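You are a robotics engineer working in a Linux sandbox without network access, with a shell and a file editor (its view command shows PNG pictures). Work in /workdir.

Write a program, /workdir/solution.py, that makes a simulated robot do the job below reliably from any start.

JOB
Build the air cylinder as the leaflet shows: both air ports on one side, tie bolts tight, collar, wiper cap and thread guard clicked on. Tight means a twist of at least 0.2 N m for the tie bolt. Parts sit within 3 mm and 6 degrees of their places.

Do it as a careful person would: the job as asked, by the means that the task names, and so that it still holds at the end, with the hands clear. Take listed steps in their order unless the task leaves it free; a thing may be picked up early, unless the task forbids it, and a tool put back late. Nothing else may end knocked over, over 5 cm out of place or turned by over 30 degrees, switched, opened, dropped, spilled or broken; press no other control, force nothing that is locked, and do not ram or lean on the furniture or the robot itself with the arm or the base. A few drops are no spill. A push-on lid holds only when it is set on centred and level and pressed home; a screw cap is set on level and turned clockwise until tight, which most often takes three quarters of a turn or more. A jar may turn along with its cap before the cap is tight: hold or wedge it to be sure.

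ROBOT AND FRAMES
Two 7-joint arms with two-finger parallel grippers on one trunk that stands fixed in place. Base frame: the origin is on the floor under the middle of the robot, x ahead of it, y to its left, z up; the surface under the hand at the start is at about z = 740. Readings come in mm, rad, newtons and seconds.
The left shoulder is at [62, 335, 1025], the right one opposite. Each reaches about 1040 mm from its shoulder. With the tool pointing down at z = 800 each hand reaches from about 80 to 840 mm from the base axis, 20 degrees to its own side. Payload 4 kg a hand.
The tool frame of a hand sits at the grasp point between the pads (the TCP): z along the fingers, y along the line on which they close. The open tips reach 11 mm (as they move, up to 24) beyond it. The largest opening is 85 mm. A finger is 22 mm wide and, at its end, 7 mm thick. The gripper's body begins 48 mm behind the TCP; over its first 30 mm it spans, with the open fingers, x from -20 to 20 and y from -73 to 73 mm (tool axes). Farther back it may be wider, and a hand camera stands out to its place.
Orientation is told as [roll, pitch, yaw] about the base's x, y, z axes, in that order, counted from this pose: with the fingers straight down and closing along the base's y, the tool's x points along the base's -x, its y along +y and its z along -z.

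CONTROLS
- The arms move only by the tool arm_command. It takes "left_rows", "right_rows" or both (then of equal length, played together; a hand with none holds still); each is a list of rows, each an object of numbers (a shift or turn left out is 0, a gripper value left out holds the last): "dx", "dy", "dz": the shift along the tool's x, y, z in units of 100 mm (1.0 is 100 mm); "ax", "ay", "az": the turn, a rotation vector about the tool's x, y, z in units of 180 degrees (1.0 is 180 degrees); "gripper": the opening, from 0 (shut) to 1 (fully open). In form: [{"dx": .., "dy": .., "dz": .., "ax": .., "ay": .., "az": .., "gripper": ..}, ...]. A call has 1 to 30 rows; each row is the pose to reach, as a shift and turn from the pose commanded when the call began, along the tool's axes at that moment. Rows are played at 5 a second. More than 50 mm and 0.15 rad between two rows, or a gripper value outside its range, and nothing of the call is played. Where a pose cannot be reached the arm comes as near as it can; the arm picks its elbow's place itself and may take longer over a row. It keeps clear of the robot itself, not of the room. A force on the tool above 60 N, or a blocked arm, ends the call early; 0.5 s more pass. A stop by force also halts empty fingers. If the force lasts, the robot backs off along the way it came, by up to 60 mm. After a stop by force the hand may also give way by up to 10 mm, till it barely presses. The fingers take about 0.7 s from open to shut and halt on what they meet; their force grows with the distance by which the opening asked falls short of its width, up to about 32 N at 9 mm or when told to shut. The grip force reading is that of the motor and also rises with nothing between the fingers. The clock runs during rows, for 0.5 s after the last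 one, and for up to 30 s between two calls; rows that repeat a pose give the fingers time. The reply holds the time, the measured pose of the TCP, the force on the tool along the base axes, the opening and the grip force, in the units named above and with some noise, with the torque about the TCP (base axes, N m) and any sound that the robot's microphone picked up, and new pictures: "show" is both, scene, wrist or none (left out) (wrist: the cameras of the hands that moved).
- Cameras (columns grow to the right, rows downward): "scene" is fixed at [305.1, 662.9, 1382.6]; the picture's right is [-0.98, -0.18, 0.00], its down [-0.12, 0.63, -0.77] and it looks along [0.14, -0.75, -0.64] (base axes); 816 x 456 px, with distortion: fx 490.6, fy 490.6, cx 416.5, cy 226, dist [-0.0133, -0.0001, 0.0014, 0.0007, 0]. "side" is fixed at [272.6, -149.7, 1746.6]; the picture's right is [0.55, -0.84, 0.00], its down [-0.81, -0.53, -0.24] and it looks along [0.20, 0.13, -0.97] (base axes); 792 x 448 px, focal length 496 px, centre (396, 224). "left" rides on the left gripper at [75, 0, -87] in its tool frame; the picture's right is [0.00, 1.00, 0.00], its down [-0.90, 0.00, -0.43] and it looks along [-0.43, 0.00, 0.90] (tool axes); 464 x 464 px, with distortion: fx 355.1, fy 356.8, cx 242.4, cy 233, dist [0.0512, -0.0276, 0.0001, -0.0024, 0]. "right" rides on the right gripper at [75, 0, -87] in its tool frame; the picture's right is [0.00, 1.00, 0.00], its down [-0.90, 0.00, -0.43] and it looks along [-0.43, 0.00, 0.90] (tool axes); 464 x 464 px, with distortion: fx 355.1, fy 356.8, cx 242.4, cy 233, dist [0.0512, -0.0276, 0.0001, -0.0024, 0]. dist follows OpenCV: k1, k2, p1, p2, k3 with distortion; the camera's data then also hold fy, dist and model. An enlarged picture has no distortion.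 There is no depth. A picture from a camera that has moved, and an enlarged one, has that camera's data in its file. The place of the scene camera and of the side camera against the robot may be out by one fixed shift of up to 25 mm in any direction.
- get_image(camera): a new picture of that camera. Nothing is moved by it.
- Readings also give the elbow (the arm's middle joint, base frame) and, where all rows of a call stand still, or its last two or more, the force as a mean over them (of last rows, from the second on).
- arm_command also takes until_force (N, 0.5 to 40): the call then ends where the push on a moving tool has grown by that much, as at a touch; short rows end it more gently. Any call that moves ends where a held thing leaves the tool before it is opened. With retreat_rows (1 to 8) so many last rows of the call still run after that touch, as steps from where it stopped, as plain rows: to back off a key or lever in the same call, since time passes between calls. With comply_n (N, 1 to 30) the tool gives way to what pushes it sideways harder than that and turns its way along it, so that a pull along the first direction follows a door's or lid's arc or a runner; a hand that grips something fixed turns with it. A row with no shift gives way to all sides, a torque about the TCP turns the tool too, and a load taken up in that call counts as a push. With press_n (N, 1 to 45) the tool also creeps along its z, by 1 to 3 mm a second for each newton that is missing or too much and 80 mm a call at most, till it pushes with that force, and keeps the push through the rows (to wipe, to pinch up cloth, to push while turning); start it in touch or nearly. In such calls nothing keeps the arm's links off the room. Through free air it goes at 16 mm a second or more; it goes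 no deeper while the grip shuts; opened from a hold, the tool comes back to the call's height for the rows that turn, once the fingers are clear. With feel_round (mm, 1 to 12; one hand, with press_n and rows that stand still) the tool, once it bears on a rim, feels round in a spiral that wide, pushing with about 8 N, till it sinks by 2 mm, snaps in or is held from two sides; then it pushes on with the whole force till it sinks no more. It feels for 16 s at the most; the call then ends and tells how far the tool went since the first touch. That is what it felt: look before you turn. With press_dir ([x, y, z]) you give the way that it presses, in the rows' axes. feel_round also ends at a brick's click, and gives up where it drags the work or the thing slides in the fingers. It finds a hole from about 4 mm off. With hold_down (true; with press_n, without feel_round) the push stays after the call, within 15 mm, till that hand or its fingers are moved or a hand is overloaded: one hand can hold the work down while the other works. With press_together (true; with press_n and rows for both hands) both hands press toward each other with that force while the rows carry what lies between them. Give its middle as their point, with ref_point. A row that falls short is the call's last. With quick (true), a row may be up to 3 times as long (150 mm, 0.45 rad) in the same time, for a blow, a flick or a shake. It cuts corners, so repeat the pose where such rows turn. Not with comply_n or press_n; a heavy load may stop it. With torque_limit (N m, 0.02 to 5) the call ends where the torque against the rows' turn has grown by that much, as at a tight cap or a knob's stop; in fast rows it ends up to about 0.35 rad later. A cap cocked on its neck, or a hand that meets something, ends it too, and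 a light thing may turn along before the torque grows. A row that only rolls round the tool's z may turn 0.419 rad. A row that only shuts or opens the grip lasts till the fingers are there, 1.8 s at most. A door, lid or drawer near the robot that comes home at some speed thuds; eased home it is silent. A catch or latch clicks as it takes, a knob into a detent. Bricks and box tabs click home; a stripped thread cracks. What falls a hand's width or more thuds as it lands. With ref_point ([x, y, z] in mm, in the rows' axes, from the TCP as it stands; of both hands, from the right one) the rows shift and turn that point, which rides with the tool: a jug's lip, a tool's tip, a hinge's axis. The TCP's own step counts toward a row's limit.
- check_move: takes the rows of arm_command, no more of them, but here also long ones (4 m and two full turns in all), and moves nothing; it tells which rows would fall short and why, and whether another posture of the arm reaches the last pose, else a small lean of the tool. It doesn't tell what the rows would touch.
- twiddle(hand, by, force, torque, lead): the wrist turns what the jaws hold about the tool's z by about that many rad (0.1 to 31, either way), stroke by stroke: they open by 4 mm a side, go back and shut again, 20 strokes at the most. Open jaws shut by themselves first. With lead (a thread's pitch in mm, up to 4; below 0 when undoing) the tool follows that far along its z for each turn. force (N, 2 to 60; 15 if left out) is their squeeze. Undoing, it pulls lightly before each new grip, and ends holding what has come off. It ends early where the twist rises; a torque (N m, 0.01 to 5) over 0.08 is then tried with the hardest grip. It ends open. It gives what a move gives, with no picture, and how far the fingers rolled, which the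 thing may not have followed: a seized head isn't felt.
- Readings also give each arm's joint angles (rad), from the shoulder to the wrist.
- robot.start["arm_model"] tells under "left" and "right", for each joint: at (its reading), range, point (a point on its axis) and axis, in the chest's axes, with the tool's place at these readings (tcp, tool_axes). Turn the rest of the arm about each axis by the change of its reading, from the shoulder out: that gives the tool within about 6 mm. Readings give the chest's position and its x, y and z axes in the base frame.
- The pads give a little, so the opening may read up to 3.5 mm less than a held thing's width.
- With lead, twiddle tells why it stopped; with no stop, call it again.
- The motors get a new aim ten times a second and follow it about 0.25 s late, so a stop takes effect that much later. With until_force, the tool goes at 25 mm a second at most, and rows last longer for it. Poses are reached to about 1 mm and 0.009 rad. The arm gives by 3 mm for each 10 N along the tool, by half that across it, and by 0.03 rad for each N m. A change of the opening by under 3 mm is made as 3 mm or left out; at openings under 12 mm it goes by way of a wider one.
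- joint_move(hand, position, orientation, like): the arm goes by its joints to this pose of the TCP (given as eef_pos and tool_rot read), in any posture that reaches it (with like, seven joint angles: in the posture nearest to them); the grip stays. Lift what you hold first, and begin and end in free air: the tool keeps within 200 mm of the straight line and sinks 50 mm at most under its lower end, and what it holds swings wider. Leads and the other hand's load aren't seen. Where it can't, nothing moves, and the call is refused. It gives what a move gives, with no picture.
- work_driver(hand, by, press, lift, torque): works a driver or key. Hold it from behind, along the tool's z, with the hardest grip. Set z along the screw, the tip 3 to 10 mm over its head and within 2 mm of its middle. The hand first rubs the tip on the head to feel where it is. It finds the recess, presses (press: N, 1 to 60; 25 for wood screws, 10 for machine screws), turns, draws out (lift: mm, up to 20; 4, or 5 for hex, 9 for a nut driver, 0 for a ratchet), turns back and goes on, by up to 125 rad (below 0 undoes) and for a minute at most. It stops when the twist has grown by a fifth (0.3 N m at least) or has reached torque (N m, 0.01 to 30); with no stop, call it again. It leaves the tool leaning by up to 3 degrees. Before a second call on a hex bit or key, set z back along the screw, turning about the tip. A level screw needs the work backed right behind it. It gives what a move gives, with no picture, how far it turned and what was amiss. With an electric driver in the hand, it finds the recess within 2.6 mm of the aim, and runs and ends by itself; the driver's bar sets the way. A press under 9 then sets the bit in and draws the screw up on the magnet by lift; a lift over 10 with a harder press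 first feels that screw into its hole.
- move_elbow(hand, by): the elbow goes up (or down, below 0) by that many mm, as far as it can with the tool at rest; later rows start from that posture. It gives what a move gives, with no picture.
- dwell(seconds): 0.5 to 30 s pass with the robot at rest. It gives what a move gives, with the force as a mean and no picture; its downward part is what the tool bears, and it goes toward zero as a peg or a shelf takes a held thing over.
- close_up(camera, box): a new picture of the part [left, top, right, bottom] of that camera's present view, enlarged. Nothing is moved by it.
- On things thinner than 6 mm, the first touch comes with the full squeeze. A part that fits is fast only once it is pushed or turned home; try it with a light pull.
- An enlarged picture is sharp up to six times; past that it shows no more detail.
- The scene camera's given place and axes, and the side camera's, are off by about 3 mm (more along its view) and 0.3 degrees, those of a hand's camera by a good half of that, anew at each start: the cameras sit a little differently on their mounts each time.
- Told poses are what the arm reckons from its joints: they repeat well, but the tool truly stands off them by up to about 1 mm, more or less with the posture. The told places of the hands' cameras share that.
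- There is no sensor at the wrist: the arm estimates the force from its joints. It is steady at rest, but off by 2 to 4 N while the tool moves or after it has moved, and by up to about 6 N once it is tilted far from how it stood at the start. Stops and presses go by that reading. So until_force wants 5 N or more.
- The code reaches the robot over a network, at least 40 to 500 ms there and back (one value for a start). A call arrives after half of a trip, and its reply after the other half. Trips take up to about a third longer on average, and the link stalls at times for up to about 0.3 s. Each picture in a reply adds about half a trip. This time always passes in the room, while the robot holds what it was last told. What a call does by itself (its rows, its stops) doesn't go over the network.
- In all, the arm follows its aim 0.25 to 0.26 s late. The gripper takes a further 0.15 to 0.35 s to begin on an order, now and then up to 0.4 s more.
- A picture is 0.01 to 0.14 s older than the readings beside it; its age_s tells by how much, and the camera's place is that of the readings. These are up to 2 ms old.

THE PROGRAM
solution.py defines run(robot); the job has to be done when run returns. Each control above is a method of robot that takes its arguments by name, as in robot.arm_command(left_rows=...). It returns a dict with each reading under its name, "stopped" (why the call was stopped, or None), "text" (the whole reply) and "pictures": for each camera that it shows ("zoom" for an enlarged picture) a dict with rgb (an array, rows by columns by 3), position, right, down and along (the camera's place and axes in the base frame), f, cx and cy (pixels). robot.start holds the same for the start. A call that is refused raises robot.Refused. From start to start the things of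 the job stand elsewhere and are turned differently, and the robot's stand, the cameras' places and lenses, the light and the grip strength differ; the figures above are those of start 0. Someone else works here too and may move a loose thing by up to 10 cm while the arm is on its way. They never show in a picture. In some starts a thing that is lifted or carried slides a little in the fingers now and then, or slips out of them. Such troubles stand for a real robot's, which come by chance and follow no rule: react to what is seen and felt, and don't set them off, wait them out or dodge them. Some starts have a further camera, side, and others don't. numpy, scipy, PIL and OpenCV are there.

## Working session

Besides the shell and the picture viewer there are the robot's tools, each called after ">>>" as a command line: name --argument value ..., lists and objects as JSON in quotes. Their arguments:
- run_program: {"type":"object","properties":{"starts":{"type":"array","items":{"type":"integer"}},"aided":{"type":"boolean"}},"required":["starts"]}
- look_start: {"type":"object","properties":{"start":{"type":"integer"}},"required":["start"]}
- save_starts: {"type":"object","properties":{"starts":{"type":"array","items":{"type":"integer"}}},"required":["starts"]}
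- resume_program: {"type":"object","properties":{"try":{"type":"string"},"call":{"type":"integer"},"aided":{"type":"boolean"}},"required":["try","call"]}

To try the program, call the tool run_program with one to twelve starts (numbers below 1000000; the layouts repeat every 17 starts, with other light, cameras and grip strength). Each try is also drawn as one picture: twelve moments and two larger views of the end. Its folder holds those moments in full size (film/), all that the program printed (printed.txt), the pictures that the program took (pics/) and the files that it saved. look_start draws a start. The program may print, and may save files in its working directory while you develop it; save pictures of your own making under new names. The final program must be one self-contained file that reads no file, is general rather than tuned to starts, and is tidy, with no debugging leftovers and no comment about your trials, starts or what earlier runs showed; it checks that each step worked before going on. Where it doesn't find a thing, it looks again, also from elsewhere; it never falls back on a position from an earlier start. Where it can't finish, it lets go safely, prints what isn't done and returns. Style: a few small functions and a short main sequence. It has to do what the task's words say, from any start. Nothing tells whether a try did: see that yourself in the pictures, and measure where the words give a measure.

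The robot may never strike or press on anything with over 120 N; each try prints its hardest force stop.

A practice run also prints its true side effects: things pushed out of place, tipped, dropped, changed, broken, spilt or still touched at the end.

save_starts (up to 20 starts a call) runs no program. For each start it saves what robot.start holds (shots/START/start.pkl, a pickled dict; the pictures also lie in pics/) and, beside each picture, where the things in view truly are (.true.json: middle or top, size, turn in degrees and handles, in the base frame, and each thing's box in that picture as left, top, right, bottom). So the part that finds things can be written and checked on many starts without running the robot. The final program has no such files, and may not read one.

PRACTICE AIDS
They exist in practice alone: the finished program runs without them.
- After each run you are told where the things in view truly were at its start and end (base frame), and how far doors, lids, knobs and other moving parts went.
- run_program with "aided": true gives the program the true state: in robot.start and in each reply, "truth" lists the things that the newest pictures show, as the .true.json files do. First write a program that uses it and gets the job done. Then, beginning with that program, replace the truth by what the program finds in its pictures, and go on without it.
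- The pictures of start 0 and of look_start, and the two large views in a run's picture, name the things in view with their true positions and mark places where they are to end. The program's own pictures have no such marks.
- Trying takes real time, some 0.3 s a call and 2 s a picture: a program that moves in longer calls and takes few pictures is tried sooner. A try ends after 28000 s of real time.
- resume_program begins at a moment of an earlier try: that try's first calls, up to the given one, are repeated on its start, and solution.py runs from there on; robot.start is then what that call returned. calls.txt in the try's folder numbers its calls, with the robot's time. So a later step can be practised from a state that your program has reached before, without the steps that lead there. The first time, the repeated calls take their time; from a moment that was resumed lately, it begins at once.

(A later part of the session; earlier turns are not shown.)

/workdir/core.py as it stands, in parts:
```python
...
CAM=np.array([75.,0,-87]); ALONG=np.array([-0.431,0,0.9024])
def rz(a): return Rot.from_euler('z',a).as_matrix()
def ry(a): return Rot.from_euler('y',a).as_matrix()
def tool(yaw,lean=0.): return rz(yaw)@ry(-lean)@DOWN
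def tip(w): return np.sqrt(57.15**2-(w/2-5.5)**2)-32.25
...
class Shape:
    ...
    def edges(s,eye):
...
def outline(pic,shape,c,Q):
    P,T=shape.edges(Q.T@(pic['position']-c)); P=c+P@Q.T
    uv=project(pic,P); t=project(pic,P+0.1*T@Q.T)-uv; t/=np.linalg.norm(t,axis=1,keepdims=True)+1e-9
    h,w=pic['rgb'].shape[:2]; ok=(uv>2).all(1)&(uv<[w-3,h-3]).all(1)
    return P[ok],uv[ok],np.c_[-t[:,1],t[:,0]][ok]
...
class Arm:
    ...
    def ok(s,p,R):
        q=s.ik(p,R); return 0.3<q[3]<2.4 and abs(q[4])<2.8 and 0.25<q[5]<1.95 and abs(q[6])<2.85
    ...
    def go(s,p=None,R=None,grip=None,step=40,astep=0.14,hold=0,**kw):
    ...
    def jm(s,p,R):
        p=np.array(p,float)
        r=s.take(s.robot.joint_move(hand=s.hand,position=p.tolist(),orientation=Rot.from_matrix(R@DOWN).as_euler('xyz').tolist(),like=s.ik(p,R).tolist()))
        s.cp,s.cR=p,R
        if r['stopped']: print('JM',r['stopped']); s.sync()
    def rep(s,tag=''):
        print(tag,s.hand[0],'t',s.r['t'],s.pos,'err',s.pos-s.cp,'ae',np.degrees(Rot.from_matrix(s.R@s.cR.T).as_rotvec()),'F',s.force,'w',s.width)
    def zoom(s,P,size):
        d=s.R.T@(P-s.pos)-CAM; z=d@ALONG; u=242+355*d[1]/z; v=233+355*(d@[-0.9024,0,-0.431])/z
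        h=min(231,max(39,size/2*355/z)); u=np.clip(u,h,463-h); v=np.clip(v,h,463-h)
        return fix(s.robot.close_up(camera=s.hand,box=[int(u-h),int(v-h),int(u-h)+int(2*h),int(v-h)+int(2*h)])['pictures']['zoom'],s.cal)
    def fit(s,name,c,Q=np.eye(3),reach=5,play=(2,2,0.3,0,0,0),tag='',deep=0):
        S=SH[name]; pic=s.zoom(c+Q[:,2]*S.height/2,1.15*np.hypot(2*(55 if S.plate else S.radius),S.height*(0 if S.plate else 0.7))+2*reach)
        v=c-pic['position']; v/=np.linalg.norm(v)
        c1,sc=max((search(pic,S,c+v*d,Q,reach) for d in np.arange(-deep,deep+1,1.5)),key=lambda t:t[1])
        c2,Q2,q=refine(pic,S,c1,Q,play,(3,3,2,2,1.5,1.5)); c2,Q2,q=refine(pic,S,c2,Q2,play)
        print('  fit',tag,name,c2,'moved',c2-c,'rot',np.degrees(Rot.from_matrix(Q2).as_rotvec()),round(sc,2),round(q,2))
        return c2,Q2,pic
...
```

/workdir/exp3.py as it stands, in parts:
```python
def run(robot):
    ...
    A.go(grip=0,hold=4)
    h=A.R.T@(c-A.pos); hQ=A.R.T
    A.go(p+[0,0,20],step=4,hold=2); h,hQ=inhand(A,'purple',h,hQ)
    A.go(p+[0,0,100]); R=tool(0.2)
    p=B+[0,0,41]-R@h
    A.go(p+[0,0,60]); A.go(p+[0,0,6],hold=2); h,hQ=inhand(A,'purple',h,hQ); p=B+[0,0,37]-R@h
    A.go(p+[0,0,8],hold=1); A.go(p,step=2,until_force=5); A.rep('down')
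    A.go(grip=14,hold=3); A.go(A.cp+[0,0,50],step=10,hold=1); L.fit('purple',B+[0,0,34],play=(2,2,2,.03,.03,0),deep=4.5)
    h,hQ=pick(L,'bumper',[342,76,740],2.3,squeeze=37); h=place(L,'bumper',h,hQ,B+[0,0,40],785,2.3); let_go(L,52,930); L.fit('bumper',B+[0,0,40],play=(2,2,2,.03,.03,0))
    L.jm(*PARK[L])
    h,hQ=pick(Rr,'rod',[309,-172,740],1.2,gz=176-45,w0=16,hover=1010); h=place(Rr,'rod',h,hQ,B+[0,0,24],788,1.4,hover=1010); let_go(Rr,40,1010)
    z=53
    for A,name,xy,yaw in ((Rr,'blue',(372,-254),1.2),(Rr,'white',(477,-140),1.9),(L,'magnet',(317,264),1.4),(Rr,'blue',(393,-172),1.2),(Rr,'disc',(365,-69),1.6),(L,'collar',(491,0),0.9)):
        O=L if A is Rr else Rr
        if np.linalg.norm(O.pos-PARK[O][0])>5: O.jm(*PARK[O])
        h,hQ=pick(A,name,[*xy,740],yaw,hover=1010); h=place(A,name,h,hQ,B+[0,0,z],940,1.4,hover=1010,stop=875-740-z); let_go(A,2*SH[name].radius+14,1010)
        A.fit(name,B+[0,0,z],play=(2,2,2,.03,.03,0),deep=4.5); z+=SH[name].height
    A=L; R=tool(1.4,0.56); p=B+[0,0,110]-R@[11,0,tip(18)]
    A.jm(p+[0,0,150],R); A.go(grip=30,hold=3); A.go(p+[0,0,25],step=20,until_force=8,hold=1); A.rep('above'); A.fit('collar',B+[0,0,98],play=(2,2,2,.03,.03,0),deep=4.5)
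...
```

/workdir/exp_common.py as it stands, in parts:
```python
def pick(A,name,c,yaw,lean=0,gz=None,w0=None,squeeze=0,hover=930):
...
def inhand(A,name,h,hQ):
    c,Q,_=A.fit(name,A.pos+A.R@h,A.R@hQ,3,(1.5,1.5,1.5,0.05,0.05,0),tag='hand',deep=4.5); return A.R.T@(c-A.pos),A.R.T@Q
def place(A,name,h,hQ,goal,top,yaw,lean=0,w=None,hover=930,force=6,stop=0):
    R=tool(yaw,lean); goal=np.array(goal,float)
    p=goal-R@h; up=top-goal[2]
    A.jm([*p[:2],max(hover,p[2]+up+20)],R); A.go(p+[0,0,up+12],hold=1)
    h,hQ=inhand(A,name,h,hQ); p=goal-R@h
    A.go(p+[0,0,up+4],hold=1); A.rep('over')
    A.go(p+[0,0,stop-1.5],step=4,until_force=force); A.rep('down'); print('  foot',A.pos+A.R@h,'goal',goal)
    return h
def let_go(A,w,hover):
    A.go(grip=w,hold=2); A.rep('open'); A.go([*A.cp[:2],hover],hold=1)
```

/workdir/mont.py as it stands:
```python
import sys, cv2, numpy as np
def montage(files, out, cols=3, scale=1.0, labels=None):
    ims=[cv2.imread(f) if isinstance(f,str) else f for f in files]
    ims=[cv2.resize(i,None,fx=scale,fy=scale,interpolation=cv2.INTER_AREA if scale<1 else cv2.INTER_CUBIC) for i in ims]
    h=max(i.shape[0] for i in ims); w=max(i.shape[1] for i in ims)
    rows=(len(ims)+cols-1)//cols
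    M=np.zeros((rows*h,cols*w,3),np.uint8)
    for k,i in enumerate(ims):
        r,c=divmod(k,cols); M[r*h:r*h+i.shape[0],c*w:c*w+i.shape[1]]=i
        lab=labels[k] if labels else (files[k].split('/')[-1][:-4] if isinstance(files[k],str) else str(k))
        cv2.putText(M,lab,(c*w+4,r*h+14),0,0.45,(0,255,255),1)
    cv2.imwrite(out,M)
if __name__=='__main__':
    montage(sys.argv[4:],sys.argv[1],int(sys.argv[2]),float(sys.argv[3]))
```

View /workdir/m1.png

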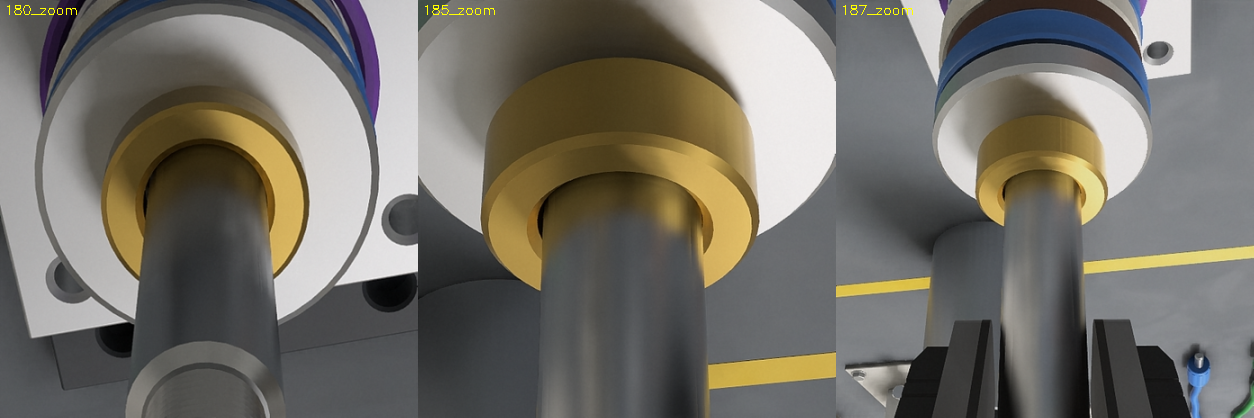

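```bash
cd /workdir && python - <<'E'
s=open('exp3.py').read()
a=s.index("    h,hQ=pick(L,'bumper'"); b=s.index("    L.jm(*PARK[L])\n")
s=s[:a]+"""    c=np.array([342,76,740.]); R=tool(2.3)
    def tcp(c): return c+[0,0,3]-R@[0,-13.,tip(14)]
    p=tcp(c); A.jm([*p[:2],900],R); A.go(grip=19,hold=3); A.go(p+[0,0,50],hold=2)
    c,_,_=A.fit('bumper',c,reach=8,tag='pick'); p=tcp(c)
    A.go(p+[0,0,15],step=15); A.go(p,step=3,until_force=6); A.rep('at'); A.zoom(c,80)
    A.go(grip=0,hold=4); A.rep('gripped')
    h=A.R.T@(c-A.pos); hQ=A.R.T
    A.go(p+[0,0,20],step=4,hold=2); h,hQ=inhand(A,'bumper',h,hQ)
    A.go(p+[0,0,100]); p=B+[0,0,46]-R@h
    A.go(p+[0,0,60]); A.go(p+[0,0,6],hold=2); h,hQ=inhand(A,'bumper',h,hQ); p=B+[0,0,38]-R@h
    A.go(p+[0,0,9],hold=1); A.go(p,step=2,until_force=5); A.rep('down')
    A.go(grip=19,hold=3); A.rep('open'); A.go(A.cp+[0,0,50],step=10,hold=1); L.fit('bumper',B+[0,0,40],play=(2,2,2,.03,.03,0),deep=4.5)
"""+s[b:]
s+="""    A.go(p+[0,0,-4],step=4,until_force=6); A.rep('touch')
    r=A.go(hold=9,press_n=25,press_dir=(R.T@[0,0,-1.]).tolist()); A.rep('pressed'); print(r.keys())
    A.go(A.cp+[0,0,25],hold=1); A.fit('collar',B+[0,0,98],play=(2,2,2,.03,.03,0),deep=4.5)
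"""
open('exp3.py','w').write(s)
E
cat core.py exp_common.py exp3.py > solution.py
```

```text
(no output)
```

>>> run_program --starts '[0]'

```text
start 0: the program ran to its end; ended at 269 s after 162 calls; force stops 0; side effects: none; picture: runs/013_start0/film.png
truly, at the start (base frame, mm): cylinder base middle [439.0, 129.0, 762.0], turned -89.0 degrees; barrel seal middle [565.0, -40.0, 755.0], turned -90.0 degrees; bumper ring middle [342.0, 76.0, 744.0], turned -72.0 degrees; piston rod middle [309.0, -172.0, 828.0], turned -171.0 degrees; piston seal middle [372.0, -254.0, 744.0], turned -135.0 degrees; guide ring middle [477.0, -140.0, 745.0], turned -15.0 degrees; magnet ring middle [317.0, 264.0, 744.0], turned 68.0 degrees; piston seal middle [393.0, -172.0, 744.0], turned 82.0 degrees; piston disc middle [365.0, -69.0, 744.0], turned -164.0 degrees; cylinder barrel middle [508.0, 306.0, 788.0], turned 102.0 degrees; stepped seal middle [560.0, 150.0, 745.0], turned 162.0 degrees; cylinder head middle [414.0, -362.0, 759.0], turned 96.0 degrees; guide bush middle [652.0, -257.0, 753.0], turned 63.0 degrees; tie bolt middle [566.0, -111.0, 826.0], turned -90.0 degrees; tie bolt middle [566.0, -167.0, 826.0], turned -90.0 degrees; tie bolt middle [566.0, -223.0, 826.0], turned -90.0 degrees
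truly, at the end (base frame, mm): cylinder base middle [439.0, 129.0, 762.0], turned -89.0 degrees; barrel seal middle [447.0, 129.0, 776.0], turned -90.0 degrees; bumper ring middle [506.0, 125.0, 760.0], turned -79.0 degrees; piston rod middle [447.0, 129.0, 849.0], turned -160.0 degrees; piston seal middle [448.0, 129.0, 795.0], turned -108.0 degrees; guide ring middle [447.0, 129.0, 805.0], turned -23.0 degrees; magnet ring middle [448.0, 129.0, 814.0], turned 89.0 degrees; piston seal middle [447.0, 129.0, 822.0], turned 90.0 degrees; piston disc middle [447.0, 129.0, 831.0], turned -173.0 degrees; cylinder barrel middle [508.0, 306.0, 788.0], turned 102.0 degrees; stepped seal middle [560.0, 150.0, 745.0], turned 162.0 degrees; cylinder head middle [414.0, -362.0, 759.0], turned 96.0 degrees; guide bush middle [652.0, -257.0, 753.0], turned 63.0 degrees; tie bolt middle [566.0, -111.0, 826.0], turned -90.0 degrees; tie bolt middle [566.0, -167.0, 826.0], turned -90.0 degrees; tie bolt middle [566.0, -223.0, 826.0], turned -90.0 degrees
  1.6] w 46.7
down r t 219.9 [447.7 129.5 896.3] err [ 0.32  0.32 -0.27] ae [0.   0.   0.17] F [-0.7  0.2  1.6] w 46.7
  foot [447.97 129.27 873.23] goal [447.65 128.95 829.  ]
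open r t 221.5 [447.7 129.5 896.2] err [ 0.32  0.32 -0.37] ae [0.   0.   0.17] F [-0.7  0.1  1.9] w 62.9
  fit  disc [447.15 129.1  827.24] moved [-0.5   0.15 -1.76] rot [-0.28 -0.03 -0.  ] 0.25 0.58
  fit pick collar [491.1    0.5  739.31] moved [ 0.1   0.5  -0.69] rot [ 0. -0.  0.] 0.29 0.75
at l t 234.3 [491.2   0.3 764.1] err [ 0.1  -0.2  -0.55] ae [ 0.25 -0.05  0.23] F [ 0.4  1.3 -0.4] w 44.5
gripped l t 235.7 [491.6   0.4 764.7] err [ 0.5  -0.1   0.05] ae [ 0.18 -0.14  0.23] F [1.3 1.1 0.2] w 27.2
  gf 31.7
lifted l t 239.1 [ 490.9    0.6 1010.4] err [-0.2  0.1  0.4] ae [ 0.25 -0.05  0.23] F [ 0.5  0.8 -1.1] w 27.2
  fit hand collar [448.33 130.01 951.23] moved [ 0.74  1.32 -0.88] rot [ 1.02 -0.53 28.53] 0.26 0.36
over l t 243.4 [447.3 127.7 970.4] err [-0.12 -0.17  0.13] ae [-0.13 -0.09  0.11] F [-0.4 -0.7 -0.2] w 27.2
down l t 247.6 [447.7 128.3 899.8] err [0.28 0.43 0.03] ae [-0.02 -0.11  0.11] F [ 1.5  0.  -1.6] w 27.2
  foot [447.98 129.37 873.53] goal [447.65 128.95 837.  ]
open l t 249.4 [447.7 128.3 899.9] err [0.28 0.43 0.13] ae [-0.02 -0.11  0.11] F [ 1.7 -0.3 -1.1] w 42.4
  fit  collar [447.75 129.35 836.24] moved [ 0.1   0.4  -0.76] rot [ 0.98 -0.25 -0.  ] 0.2 0.55
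above l t 260.7 [446.4 125.2 901.9] err [-0.6   0.04  0.05] ae [ 0.14  0.12 -0.14] F [ 0.  -1.   0.4] w 30.4
  fit  collar [447.54 129.15 836.17] moved [-0.11  0.2  -1.83] rot [ 0.07 -0.39  0.  ] 0.19 0.49
   > stopped in row 8 (left hand): the force on the tool changed by as much as was asked; the commanded pose now lies on the row's line, as far along as the tool got
touch l t 265.7 [447.4 125.2 874.9] err [0. 0. 0.] ae [0. 0. 0.] F [-0.6 -2.6  2. ] w 19.2
   > heard: snap
pressed l t 268.3 [447.3 124.6 873.3] err [0. 0. 0.] ae [0. 0. 0.] F [-4.3 -1.7 24.5] w 19.9
dict_keys(['stopped', 'text', 't', 'left_eef_pos', 'left_tool_rot', 'left_force', 'left_mean force', 'left_ft_torque', 'left_width', 'left_grip_force', 'left_joint angles', 'left_elbow', 'right_eef_pos', 'right_tool_rot', 'right_force', 'right_mean force', 'right_ft_torque', 'right_width', 'right_grip_force', 'right_joint angles', 'right_elbow', "left joints allow a turn about the tool's z of", 'chest position', 'chest axes', 'heard', 'pictures'])
  fit  collar [447.26 128.69 835.13] moved [-0.39 -0.26 -2.87] rot [-0.03 -0.36 -0.  ] 0.18 0.5
```

```bash
cd /workdir && head -14 runs/013_start0/printed.txt; tail -2 runs/013_start0/calls.txt; python mont.py m1.png 3 0.9 $(ls runs/013_start0/pics/*zoom.png | sed -n '6,9p') $(ls runs/013_start0/pics/*zoom.png | tail -1)
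```

```text
  fit pick purple [565.39 -39.81 753.97] moved [0.29 0.19 0.27] rot [-0.  0.  0.] 0.29 0.55
  fit hand purple [565.32 -38.31 776.01] moved [0.32 1.1  2.71] rot [-3.46 -0.14 -0.  ] 0.19 0.37
  fit hand purple [447.01 128.68 786.67] moved [ 0.2   0.2  -0.15] rot [-3.45 -0.11 -0.  ] 0.26 0.41
   > stopped in row 4 (left hand): the force on the tool changed by as much as was asked; the commanded pose now lies on the row's line, as far along as the tool got
down l t 20.6 [441.6 153.4 804.7] err [0. 0. 0.] ae [0. 0. 0.] F [0.  1.  0.2] w 5.1
  fit  purple [447.7  128.81 774.79] moved [ 0.05 -0.14  0.79] rot [-0.18 -0.32 -0.  ] 0.31 0.5
  fit pick bumper [342.08  75.74 740.02] moved [ 0.08 -0.26  0.02] rot [-0. -0.  0.] 0.38 0.89
at l t 38.8 [332.2  66.9 767.6] err [-0.19 -0.18 -0.3 ] ae [ 0.16 -0.01 -0.  ] F [-1.1  1.  -0.4] w 18.8
gripped l t 40.9 [332.3  66.9 767.7] err [-0.09 -0.18 -0.2 ] ae [ 0.16 -0.01 -0.  ] F [-1.2  0.9 -0.4] w 13.1
  fit hand bumper [341.89  76.23 760.83] moved [0.1  0.38 0.3 ] rot [ 0.5 -0.5 -0. ] 0.25 0.66
  fit hand bumper [447.84 128.88 791.85] moved [ 0.16 -0.25  0.22] rot [ 0.59 -0.44 -0.  ] 0.24 0.62
   > stopped in row 5 (left hand): the force on the tool changed by as much as was asked; the commanded pose now lies on the row's line, as far along as the tool got
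down l t 49.9 [437.4 120.3 809.7] err [0. 0. 0.] ae [0. 0. 0.] F [-0.1  0.1  0.4] w 13.1
open l t 51.7 [437.2 119.9 809.4] err [-0.2 -0.4 -0.3] ae [-0.08  0.09  0.  ] F [-0.2 -1.6 -1.3] w 19.2
161 269.3 s arm_command
162 269.4 s close_up
```

View /workdir/m1.png

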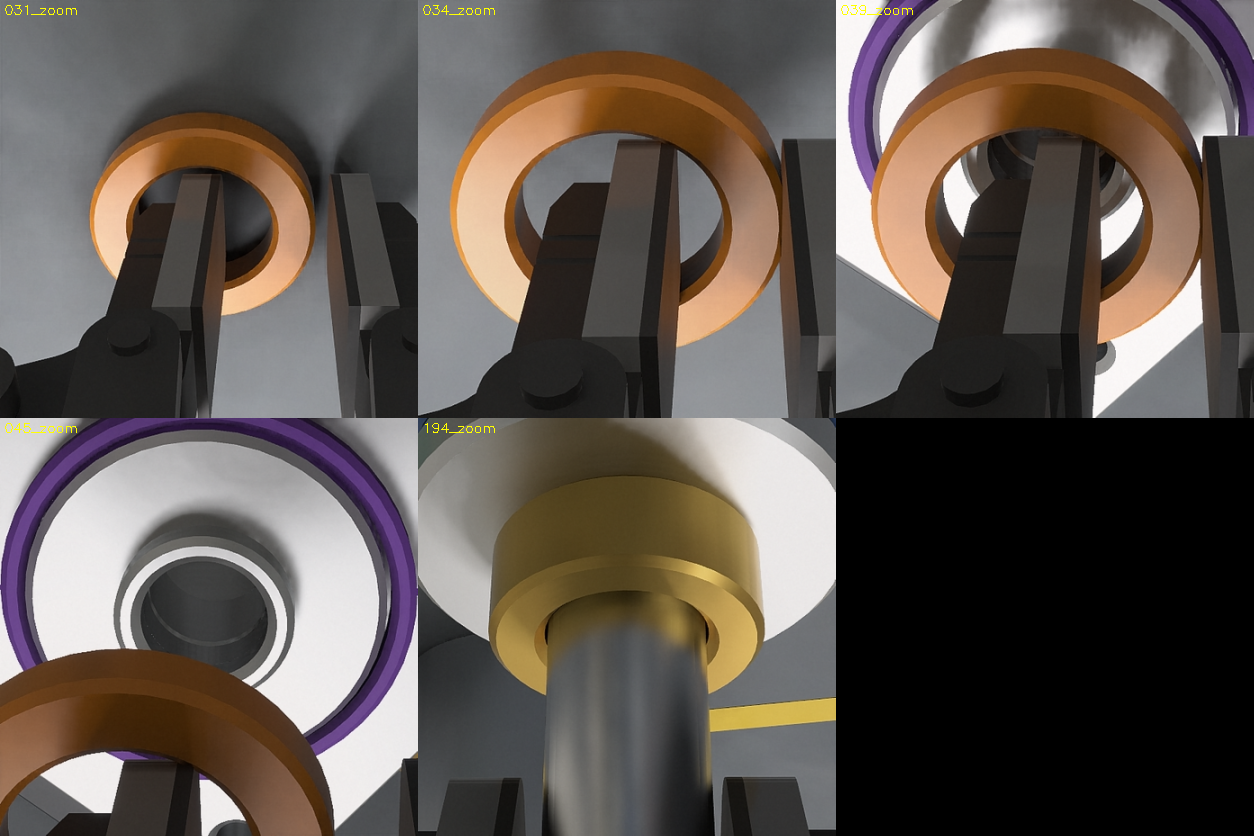

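```bash
cd /workdir && grep -A6 "fit pick bumper" runs/012_start0/printed.txt | cut -c1-150; cp exp3.py exp3_full.py; cat > exp4.py <<'E'
def run(robot):
    L,Rr=Arm(robot,'left'),Arm(robot,'right')
    L.cal=np.array([0.902,1.327,1.745,-0.116,0.094,0]); B=np.array([447.65,128.95,740.])
    A=L; c=np.array([342,76,740.]); R=tool(2.3)
    for w in (36,33,29,0):
        p=c+[0,0,1]-R@[0,0,tip(35)]
        if w==36: A.jm([*p[:2],900],R)
        A.go(p+[0,0,50],grip=56,hold=2)
        c,_,_=A.fit('bumper',c,reach=8,tag='pick'); p=c+[0,0,1]-R@[0,0,tip(35)]
        A.go(p+[0,0,15],step=15); A.go(p,step=5,until_force=6)
        A.go(grip=w,hold=4); print(w,A.width,'gf',A.r['left_grip_force'])
        A.go(p+[0,0,20],step=4,hold=2); print(w,A.width,'gf',A.r['left_grip_force']); A.zoom(c+[0,0,20],90)
        robot.dwell(seconds=15); A.go(hold=1); print(w,A.width,'gf',A.r['left_grip_force']); A.zoom(c+[0,0,20],90)
        A.go(p+[0,0,0.5],step=4,until_force=6); A.go(grip=56,hold=3)
E
cat core.py exp_common.py exp4.py > solution.py
```

```text
  fit pick bumper [342.4   75.55 740.15] moved [ 0.4  -0.45  0.15] rot [ 0. -0. -0.] 0.39 0.9
at l t 36.4 [342.2  75.9 764.2] err [-0.2   0.35 -0.11] ae [-0.11  0.21  0.17] F [ 1.7 -0.8  0.4] w 56.4
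gripped l t 38.0 [342.2  75.4 764.7] err [-0.2  -0.15  0.39] ae [-0.15  0.17  0.06] F [ 1.5 -1.   1. ] w 37.6
  gf 0.7
   > heard: thud
lifted l t 41.0 [342.3  75.6 930.3] err [-0.1   0.05  0.3 ] ae [-0.15  0.17  0.17] F [ 0.3 -0.4  0.9] w 37.2
  fit hand bumper [448.27 126.03 798.75] moved [ 0.48 -3.14  1.8 ] rot [ 3.98 -2.48 -0.01] 0.09 0.11
```

>>> run_program --starts '[0]'

```text
start 0: the program ran to its end; ended at 122 s after 49 calls; force stops 0; side effects: none; picture: runs/014_start0/film.png
truly, at the start (base frame, mm): cylinder base middle [439.0, 129.0, 762.0], turned -89.0 degrees; barrel seal middle [565.0, -40.0, 755.0], turned -90.0 degrees; bumper ring middle [342.0, 76.0, 744.0], turned -72.0 degrees; piston rod middle [309.0, -172.0, 828.0], turned -171.0 degrees; piston seal middle [372.0, -254.0, 744.0], turned -135.0 degrees; guide ring middle [477.0, -140.0, 745.0], turned -15.0 degrees; magnet ring middle [317.0, 264.0, 744.0], turned 68.0 degrees; piston seal middle [393.0, -172.0, 744.0], turned 82.0 degrees; piston disc middle [365.0, -69.0, 744.0], turned -164.0 degrees; cylinder barrel middle [508.0, 306.0, 788.0], turned 102.0 degrees; stepped seal middle [560.0, 150.0, 745.0], turned 162.0 degrees; cylinder head middle [414.0, -362.0, 759.0], turned 96.0 degrees; guide bush middle [652.0, -257.0, 753.0], turned 63.0 degrees; tie bolt middle [566.0, -111.0, 826.0], turned -90.0 degrees; tie bolt middle [566.0, -167.0, 826.0], turned -90.0 degrees; tie bolt middle [566.0, -223.0, 826.0], turned -90.0 degrees
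truly, at the end (base frame, mm): cylinder base middle [439.0, 129.0, 762.0], turned -89.0 degrees; barrel seal middle [565.0, -40.0, 755.0], turned -90.0 degrees; bumper ring middle [342.0, 76.0, 744.0], turned -72.0 degrees; piston rod middle [309.0, -172.0, 828.0], turned -171.0 degrees; piston seal middle [372.0, -254.0, 744.0], turned -135.0 degrees; guide ring middle [477.0, -140.0, 745.0], turned -15.0 degrees; magnet ring middle [317.0, 264.0, 744.0], turned 68.0 degrees; piston seal middle [393.0, -172.0, 744.0], turned 82.0 degrees; piston disc middle [365.0, -69.0, 744.0], turned -164.0 degrees; cylinder barrel middle [508.0, 306.0, 788.0], turned 102.0 degrees; stepped seal middle [560.0, 150.0, 745.0], turned 162.0 degrees; cylinder head middle [414.0, -362.0, 759.0], turned 96.0 degrees; guide bush middle [652.0, -257.0, 753.0], turned 63.0 degrees; tie bolt middle [566.0, -111.0, 826.0], turned -90.0 degrees; tie bolt middle [566.0, -167.0, 826.0], turned -90.0 degrees; tie bolt middle [566.0, -223.0, 826.0], turned -90.0 degrees
  fit pick bumper [342.06  75.85 740.07] moved [ 0.06 -0.15  0.07] rot [ 0. -0. -0.] 0.38 0.9
36 36.9 gf 1.4
36 36.9 gf 1.0
36 36.9 gf 0.9
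  fit pick bumper [341.76  75.89 740.11] moved [-0.3   0.04  0.04] rot [ 0. -0. -0.] 0.38 0.9
33 33.6 gf 2.8
33 33.6 gf 2.3
33 33.6 gf 2.4
  fit pick bumper [341.67  76.51 740.04] moved [-0.09  0.62 -0.06] rot [ 0. -0.  0.] 0.38 0.89
29 31.2 gf 4.4
29 31.2 gf 4.3
29 31.2 gf 3.9
  fit pick bumper [341.99  76.53 740.08] moved [0.32 0.02 0.04] rot [ 0. -0. -0.] 0.39 0.91
0 21.7 gf 30.7
0 21.7 gf 30.6
0 21.7 gf 30.9
   > stopped in row 5 (left hand): the force on the tool changed by as much as was asked; the commanded pose now lies on the row's line, as far along as the tool got
```

```bash
cd /workdir && python mont.py m1.png 4 0.7 $(ls runs/014_start0/pics/*zoom.png | awk 'NR%3!=1')
```

```text
(no output)
```

View /workdir/m1.png

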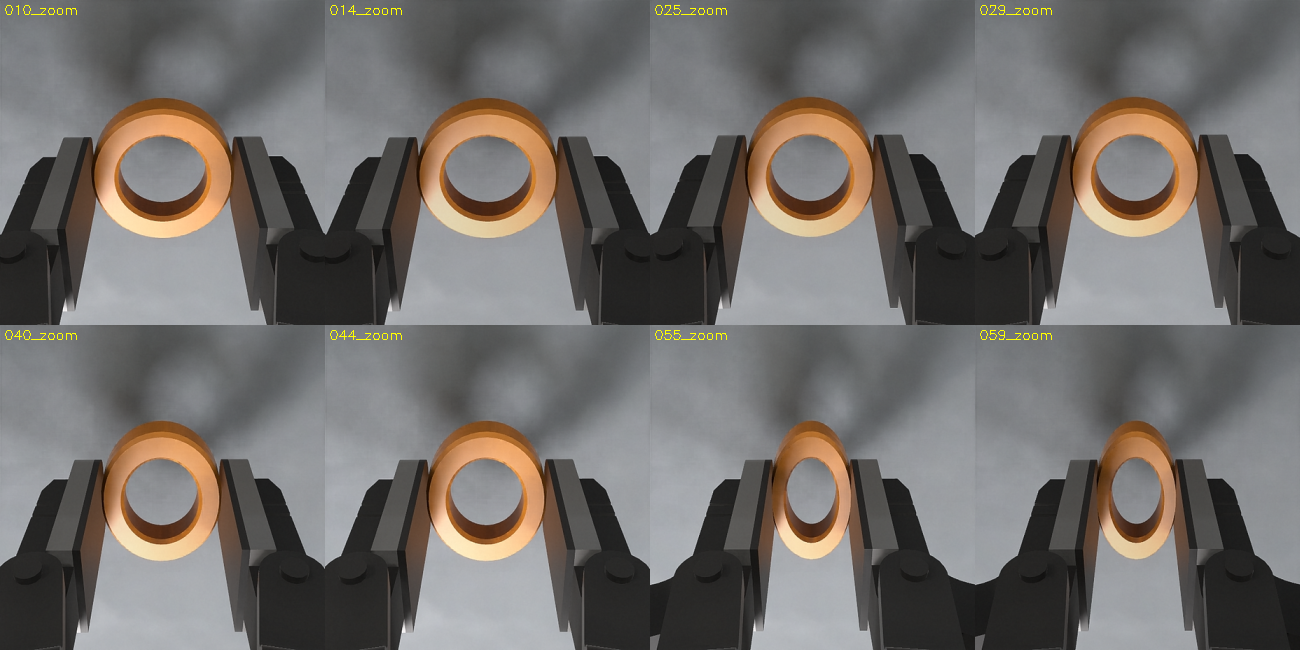

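```bash
cd /workdir
python - <<'E'
s=open('core.py').read()
s=s.replace("P,T=shape.edges(Q.T@(pic['position']-c))","P,T=shape.edges(np.linalg.solve(Q,pic['position']-c))")
s=s.replace("np.degrees(Rot.from_matrix(Q2).as_rotvec()),round(sc,2)","np.degrees([-Q2[1,2],Q2[0,2],np.arctan2(Q2[1,0],Q2[0,0])]),round(sc,2)")
open('core.py','w').write(s)
s=open('exp3_full.py').read()
a=s.index("    c=np.array([342,76,740.]); R=tool(2.3)"); b=s.index("    L.jm(*PARK[L])\n")
s=s[:a]+"""    h,hQ=pick(L,'bumper',[342,76,740],2.3,squeeze=31); hQ=np.diag([-1,L.width/40+0.02,-1]); h=place(L,'bumper',h,hQ,B+[0,0,47],785,2.3); let_go(L,52,930); L.fit('bumper',B+[0,0,40],play=(2,2,2,.03,.03,0))
"""+s[b:]
s+="""    A.go(A.cp+[0,0,130],grip=30); 
    h,hQ=pick(L,'barrel',[508.6,306,740],1.0,gz=96-11,hover=1070); h=place(L,'barrel',h,hQ,B+[0,0,38],940,1.0,hover=1070,stop=14); let_go(L,75,1010); L.fit('barrel',B+[0,0,38],play=(2,2,2,.03,.03,0),deep=4.5)
    h,hQ=pick(L,'green',[560,150,740],1.57,gz=3,hover=1010); L.zoom(L.pos,100)
"""
open('exp3.py','w').write(s)
E
cat core.py exp_common.py exp3.py > solution.py
```

```text
(no output)
```

>>> run_program --starts '[0]'

```text
start 0: the program ran to its end; ended at 308 s after 186 calls; force stops 0; side effects: cyl hat is still touched; picture: runs/015_start0/film.png
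truly, at the start (base frame, mm): cylinder base middle [439.0, 129.0, 762.0], turned -89.0 degrees; barrel seal middle [565.0, -40.0, 755.0], turned -90.0 degrees; bumper ring middle [342.0, 76.0, 744.0], turned -72.0 degrees; piston rod middle [309.0, -172.0, 828.0], turned -171.0 degrees; piston seal middle [372.0, -254.0, 744.0], turned -135.0 degrees; guide ring middle [477.0, -140.0, 745.0], turned -15.0 degrees; magnet ring middle [317.0, 264.0, 744.0], turned 68.0 degrees; piston seal middle [393.0, -172.0, 744.0], turned 82.0 degrees; piston disc middle [365.0, -69.0, 744.0], turned -164.0 degrees; cylinder barrel middle [508.0, 306.0, 788.0], turned 102.0 degrees; stepped seal middle [560.0, 150.0, 745.0], turned 162.0 degrees; cylinder head middle [414.0, -362.0, 759.0], turned 96.0 degrees; guide bush middle [652.0, -257.0, 753.0], turned 63.0 degrees; tie bolt middle [566.0, -111.0, 826.0], turned -90.0 degrees; tie bolt middle [566.0, -167.0, 826.0], turned -90.0 degrees; tie bolt middle [566.0, -223.0, 826.0], turned -90.0 degrees
truly, at the end (base frame, mm): cylinder base middle [439.0, 129.0, 762.0], turned -89.0 degrees; barrel seal middle [447.0, 129.0, 776.0], turned -90.0 degrees; bumper ring middle [355.0, 7.0, 744.0], turned -67.0 degrees; piston rod middle [448.0, 129.0, 849.0], turned -157.0 degrees; piston seal middle [447.0, 129.0, 795.0], turned -110.0 degrees; guide ring middle [447.0, 129.0, 805.0], turned -46.0 degrees; magnet ring middle [447.0, 129.0, 814.0], turned 67.0 degrees; piston seal middle [447.0, 129.0, 822.0], turned 92.0 degrees; piston disc middle [447.0, 129.0, 831.0], turned -171.0 degrees; cylinder barrel middle [447.0, 129.0, 826.0], turned 102.0 degrees; stepped seal middle [560.0, 150.0, 990.0], turned 165.0 degrees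; cylinder head middle [414.0, -362.0, 759.0], turned 96.0 degrees; guide bush middle [652.0, -257.0, 753.0], turned 63.0 degrees; tie bolt middle [566.0, -111.0, 826.0], turned -90.0 degrees; tie bolt middle [566.0, -167.0, 826.0], turned -90.0 degrees; tie bolt middle [566.0, -223.0, 826.0], turned -90.0 degrees
 -1.48] rot [ 0.03 -0.34 -0.  ] 0.19 0.48
   > stopped in row 8 (left hand): the force on the tool changed by as much as was asked; the commanded pose now lies on the row's line, as far along as the tool got
touch l t 258.2 [447.  125.  874.9] err [0. 0. 0.] ae [0. 0. 0.] F [ 0.6 -2.3  0. ] w 19.2
   > heard: snap
pressed l t 261.4 [448.  125.1 873.3] err [0. 0. 0.] ae [0. 0. 0.] F [-0.9  0.9 24.2] w 21.3
dict_keys(['stopped', 'text', 't', 'left_eef_pos', 'left_tool_rot', 'left_force', 'left_mean force', 'left_ft_torque', 'left_width', 'left_grip_force', 'left_joint angles', 'left_elbow', 'right_eef_pos', 'right_tool_rot', 'right_force', 'right_mean force', 'right_ft_torque', 'right_width', 'right_grip_force', 'right_joint angles', 'right_elbow', "left joints allow a turn about the tool's z of", 'chest position', 'chest axes', 'heard', 'pictures'])
   > stopped in row 2 (left hand): the held thing left the tool; the commanded pose is now the measured one
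  fit  collar [447.9  128.88 835.15] moved [ 0.25 -0.07 -2.85] rot [ 0.03 -0.38  0.  ] 0.18 0.49
  fit pick barrel [508.83 305.97 739.88] moved [ 0.23 -0.03 -0.12] rot [-0. -0.  0.] 0.37 0.59
at l t 273.4 [509.1 306.4 845. ] err [ 0.27  0.43 -0.17] ae [-0.    0.21  0.11] F [ 0.4 -1.2  0. ] w 73.2
gripped l t 275.5 [509.3 306.5 845. ] err [ 0.47  0.53 -0.17] ae [0.06 0.1  0.11] F [-0.1 -0.1 -1.2] w 56.8
  gf 31.4
lifted l t 278.9 [ 508.4  305.5 1069.4] err [-0.43 -0.47 -0.6 ] ae [0.   0.   0.11] F [-1.4  0.9 -1.7] w 56.8
  fit hand barrel [448.63 128.57 951.85] moved [ 0.82 -0.09 -0.03] rot [-0.35 -0.28  0.  ] 0.33 0.74
over l t 283.1 [ 447.2  130.1 1049.3] err [0.07 0.42 0.15] ae [0.   0.   0.11] F [ 1.3 -0.8 -1. ] w 56.8
down l t 292.1 [447.2 129.4 896. ] err [ 0.07 -0.28  0.35] ae [0.06 0.1  0.11] F [ 0.3  0.1 -0.4] w 56.8
  foot [447.55 128.78 790.85] goal [447.65 128.95 778.  ]
open l t 294.1 [447.2 129.4 896. ] err [ 0.07 -0.28  0.35] ae [0.06 0.1  0.11] F [ 0.2 -0.6  0.7] w 75.2
  fit  barrel [447.56 128.29 778.06] moved [-0.09 -0.66  0.06] rot [-0.56 -0.03  0.  ] 0.34 0.68
  fit pick green [560.55 149.8  739.91] moved [ 0.55 -0.2  -0.09] rot [-0. -0. -0.] 0.33 0.75
at l t 302.4 [560.3 149.7 762.9] err [-0.25 -0.1  -0.29] ae [ 0.23 -0.12 -0.17] F [ 1.1 -0.1 -0.9] w 72.4
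gripped l t 304.6 [559.8 149.4 764.7] err [-0.75 -0.4   1.51] ae [ 0.23 -0.12 -0.17] F [-1.5 -0.8  1.5] w 26.4
  gf 31.8
lifted l t 308.0 [ 560.4  150.1 1010.4] err [-0.15  0.3   0.4 ] ae [ 0.    0.11 -0.17] F [ 0.2  1.2 -0.7] w 26.4
```

```bash
cd /workdir && grep bumper runs/015_start0/printed.txt; tail -12 runs/015_start0/calls.txt; python mont.py m1.png 3 0.9 $(ls runs/015_start0/pics/*zoom.png | tail -5)
```

```text
  fit pick bumper [350.22  80.84 740.  ] moved [ 8.22  4.84 -0.  ] rot [-0. -0. -0.] 0.0 0.02
  fit hand bumper [446.16 130.77 794.09] moved [-0.56  1.73 -2.61] rot [  1.92  -2.03 131.61] 0.1 0.1
  fit  bumper [450.38 131.95 779.21] moved [ 2.73  3.   -0.79] rot [-0.44 -0.11 -0.  ] 0.12 0.08
175 294.1 s arm_command
176 295.4 s arm_command
177 295.5 s close_up
178 297.8 s joint_move
179 299.8 s arm_command
180 299.9 s close_up
181 301.2 s arm_command
182 302.4 s arm_command
183 304.6 s arm_command
184 305.8 s arm_command
185 308.0 s arm_command
186 308.1 s close_up
```

View /workdir/m1.png

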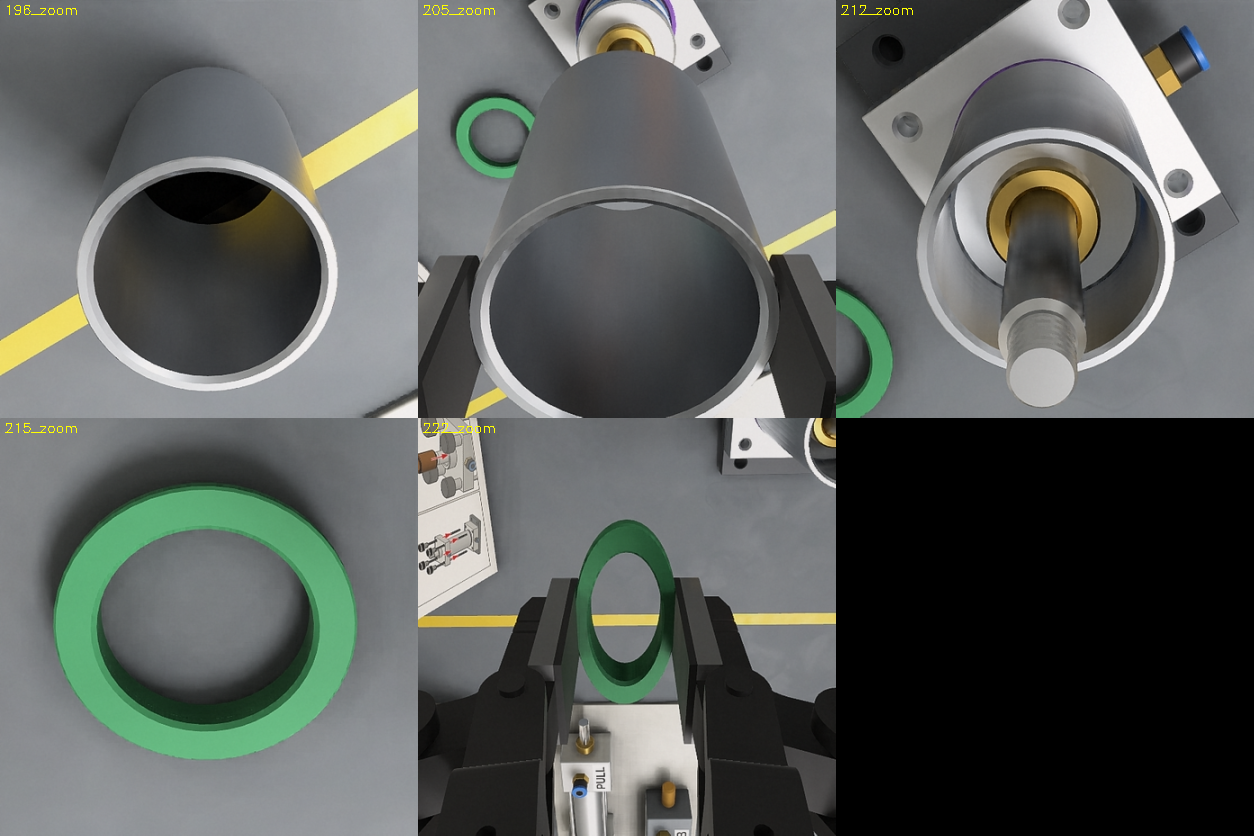

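```bash
cd /workdir && cat > exp4.py <<'E'
def run(robot):
    L,Rr=Arm(robot,'left'),Arm(robot,'right')
    L.cal=np.array([0.902,1.327,1.745,-0.116,0.094,0]); Rr.cal=np.array([0.582,1.003,-4.846,-0.092,0.06,0]); B=np.array([447.65,128.95,740.])
    PARK={L:([350,400,1100],tool(1.0)),Rr:([300,-300,1100],tool(1.5))}
    A=L; A.go(A.cp+[0,0,3]); A.go(grip=45,hold=3); print(A.width,A.r['left_grip_force'])
    h=A.R.T@(np.array([560.55,149.8,740])-A.pos); hQ=np.diag([-1,A.width/57+0.01,-1])
    A.go(A.cp+[0,0,20],step=8); A.go([*A.cp[:2],1010],hold=2)
    h=place(L,'green',h,hQ,B+[0,0,128],940,1.4,hover=1010,stop=6); let_go(L,70,1010); L.fit('green',B+[0,0,128],play=(2,2,2,.03,.03,0),deep=4.5)
    L.jm(*PARK[L])
    A=Rr; c=np.array([405.5,-363,740]); R=tool(1.2); p=c+[0,0,29.5]-R@[0,0,tip(33)]
    A.jm(p+[0,0,150],R); A.go(p+[0,0,50],grip=52,hold=2); c,Q,_=A.fit('head',c,rz(0.1),reach=5,play=(2,2,2,0,0,0.1),deep=3); c[2]=740
    p=c+[0,0,29.5]-R@[0,0,tip(33)]; A.go(p+[0,0,15],step=15); A.go(p,step=5,until_force=6); A.rep('at')
    A.go(grip=0,hold=1); A.rep('gripped'); h=A.R.T@(c-A.pos); hQ=A.R.T@Q
    A.go(p+[0,0,20],step=8); A.go([*p[:2],1050],hold=2); A.rep('lifted'); h,hQ=inhand(A,'head',h,hQ)
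    print(h,hQ)
    A.jm([450,-150,1080],tool(1.2)); L.jm([450,100,900],rz(1.57)@ry(-1.4)@DOWN@rz(0)) if False else None
    robot.close_up(camera='scene',box=[335,70,515,245])
E
cat core.py exp_common.py exp4.py > solution.py
```

```text
(no output)
```

>>> resume_program --try "015_start0" --call 182

```text
start 0: the program ran to its end; ended at 339 s after 24 calls; force stops 0; side effects: cyl cap is still touched; picture: runs/016_start0/film.png
truly, at the start (base frame, mm): cylinder base middle [439.0, 129.0, 762.0], turned -89.0 degrees; barrel seal middle [565.0, -40.0, 755.0], turned -90.0 degrees; bumper ring middle [342.0, 76.0, 744.0], turned -72.0 degrees; piston rod middle [309.0, -172.0, 828.0], turned -171.0 degrees; piston seal middle [372.0, -254.0, 744.0], turned -135.0 degrees; guide ring middle [477.0, -140.0, 745.0], turned -15.0 degrees; magnet ring middle [317.0, 264.0, 744.0], turned 68.0 degrees; piston seal middle [393.0, -172.0, 744.0], turned 82.0 degrees; piston disc middle [365.0, -69.0, 744.0], turned -164.0 degrees; cylinder barrel middle [508.0, 306.0, 788.0], turned 102.0 degrees; stepped seal middle [560.0, 150.0, 745.0], turned 162.0 degrees; cylinder head middle [414.0, -362.0, 759.0], turned 96.0 degrees; guide bush middle [652.0, -257.0, 753.0], turned 63.0 degrees; tie bolt middle [566.0, -111.0, 826.0], turned -90.0 degrees; tie bolt middle [566.0, -167.0, 826.0], turned -90.0 degrees; tie bolt middle [566.0, -223.0, 826.0], turned -90.0 degrees
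truly, at the end (base frame, mm): cylinder base middle [439.0, 129.0, 762.0], turned -89.0 degrees; barrel seal middle [447.0, 129.0, 776.0], turned -90.0 degrees; bumper ring middle [355.0, 7.0, 744.0], turned -67.0 degrees; piston rod middle [448.0, 129.0, 849.0], turned -157.0 degrees; piston seal middle [447.0, 129.0, 795.0], turned -110.0 degrees; guide ring middle [447.0, 129.0, 805.0], turned -46.0 degrees; magnet ring middle [447.0, 129.0, 814.0], turned 67.0 degrees; piston seal middle [447.0, 129.0, 822.0], turned 92.0 degrees; piston disc middle [447.0, 129.0, 831.0], turned -171.0 degrees; cylinder barrel middle [447.0, 129.0, 826.0], turned 102.0 degrees; stepped seal middle [560.0, 150.0, 745.0], turned 163.0 degrees; cylinder head middle [458.0, -149.0, 1046.0], turned 96.0 degrees; guide bush middle [652.0, -257.0, 753.0], turned 63.0 degrees; tie bolt middle [566.0, -111.0, 826.0], turned -90.0 degrees; tie bolt middle [566.0, -167.0, 826.0], turned -90.0 degrees; tie bolt middle [566.0, -223.0, 826.0], turned -90.0 degrees
43.5 0.4
  fit hand green [447.13 128.02 950.48] moved [-0.38 -1.26 -1.52] rot [ 2.29 -0.91 80.32] 0.02 0.08
over l t 313.0 [447.  130.1 972.4] err [-0.68 -0.12  0.38] ae [-0.02 -0.11  0.11] F [ 0.1  0.3 -1.1] w 44.5
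down l t 317.2 [447.7 130.2 900.2] err [ 0.02 -0.02 -0.32] ae [-0.02 -0.11  0.11] F [ 0.8 -0.2  0.2] w 44.5
  foot [447.73 128.92 872.18] goal [447.65 128.95 868.  ]
open l t 318.8 [447.6 130.2 900.2] err [-0.08 -0.02 -0.32] ae [-0.02 -0.11  0.11] F [ 1.1 -0.2  0.2] w 70.5
  fit  green [447.25 129.27 865.61] moved [-0.4   0.32 -2.39] rot [ 0.01 -0.3  -0.  ] 0.19 0.16
  fit  head [ 406.12 -362.86  737.78] moved [ 0.62  0.14 -2.22] rot [-0.    0.    6.18] 0.35 0.46
at r t 331.3 [ 406.3 -363.   793.4] err [ 0.18 -0.14  0.07] ae [-0.11  0.04  0.11] F [-1.1  0.1  0.6] w 52.1
gripped r t 333.2 [ 406.1 -362.9  793.5] err [-0.02 -0.04  0.17] ae [0.   0.   0.11] F [-1.7  0.1  0.5] w 34.0
lifted r t 336.6 [ 405.5 -362.7 1049.6] err [-0.62  0.16 -0.4 ] ae [0.   0.   0.11] F [ 0.1  0.8 -2.7] w 34.0
  fit hand head [ 405.39 -363.57  994.77] moved [-0.13 -0.91 -1.33] rot [-1.21  0.29  6.18] 0.23 0.34
[ 0.85 -0.21 54.83] [[-0.46 -0.89 -0.02]
 [-0.89  0.46  0.  ]
 [ 0.01  0.02 -1.  ]]
```

```bash
cd /workdir && cat > exp4.py <<'E'
def run(robot):
    L,Rr=Arm(robot,'left'),Arm(robot,'right')
    L.cal=np.array([0.902,1.327,1.745,-0.116,0.094,0]); Rr.cal=np.array([0.582,1.003,-4.846,-0.092,0.06,0]); B=np.array([447.65,128.95,740.])
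    PARK={L:([350,400,1100],tool(1.0)),Rr:([300,-300,1100],tool(1.5))}
    A=L; A.go([560.55,149.8,765.8],hold=1); A.go(grip=0,hold=3); print(A.width,A.r['left_grip_force'])
    h=A.R.T@(np.array([560.55,149.8,740])-A.pos); hQ=np.diag([-1,A.width/57+0.01,-1])
    A.go(A.cp+[0,0,20],step=8); A.go([*A.cp[:2],1010],hold=2)
    h=place(L,'green',h,hQ,B+[0,0,128],940,1.4,hover=1010,stop=7.5); L.zoom(B+[0,0,135],90); let_go(L,70,930); L.fit('green',B+[0,0,128],play=(2,2,2,.03,.03,0),deep=4.5); L.go(L.cp+[0,0,100])
    L.jm(*PARK[L])
    A=Rr
    for name,c,size in (('head',[406,-363,770],130),('cap',[292,-239,748],55),('guard',[286,-79,750],45),('bush',[652,-257,755],55)):
        c=np.array(c,float)
        for yaw,lean in ((1.2,0),(2.6,0),(4.4,0),(5.6,0)) if name!='bush' else ((1.57,0),(3.1,0)):
            R=tool(yaw,lean); p=c-R@(CAM+(230 if name!='bush' else 290)*ALONG); p[2]=max(p[2],0)
            if name=='bush' and yaw==1.57: A.jm(p+[0,0,60],R)
            if not A.ok(p,R): print('skip',name,yaw); continue
            A.jm(p,R); A.go(hold=1); A.zoom(c,size); print(name,yaw,p)
E
cat core.py exp_common.py exp4.py > solution.py
```

```text
(no output)
```

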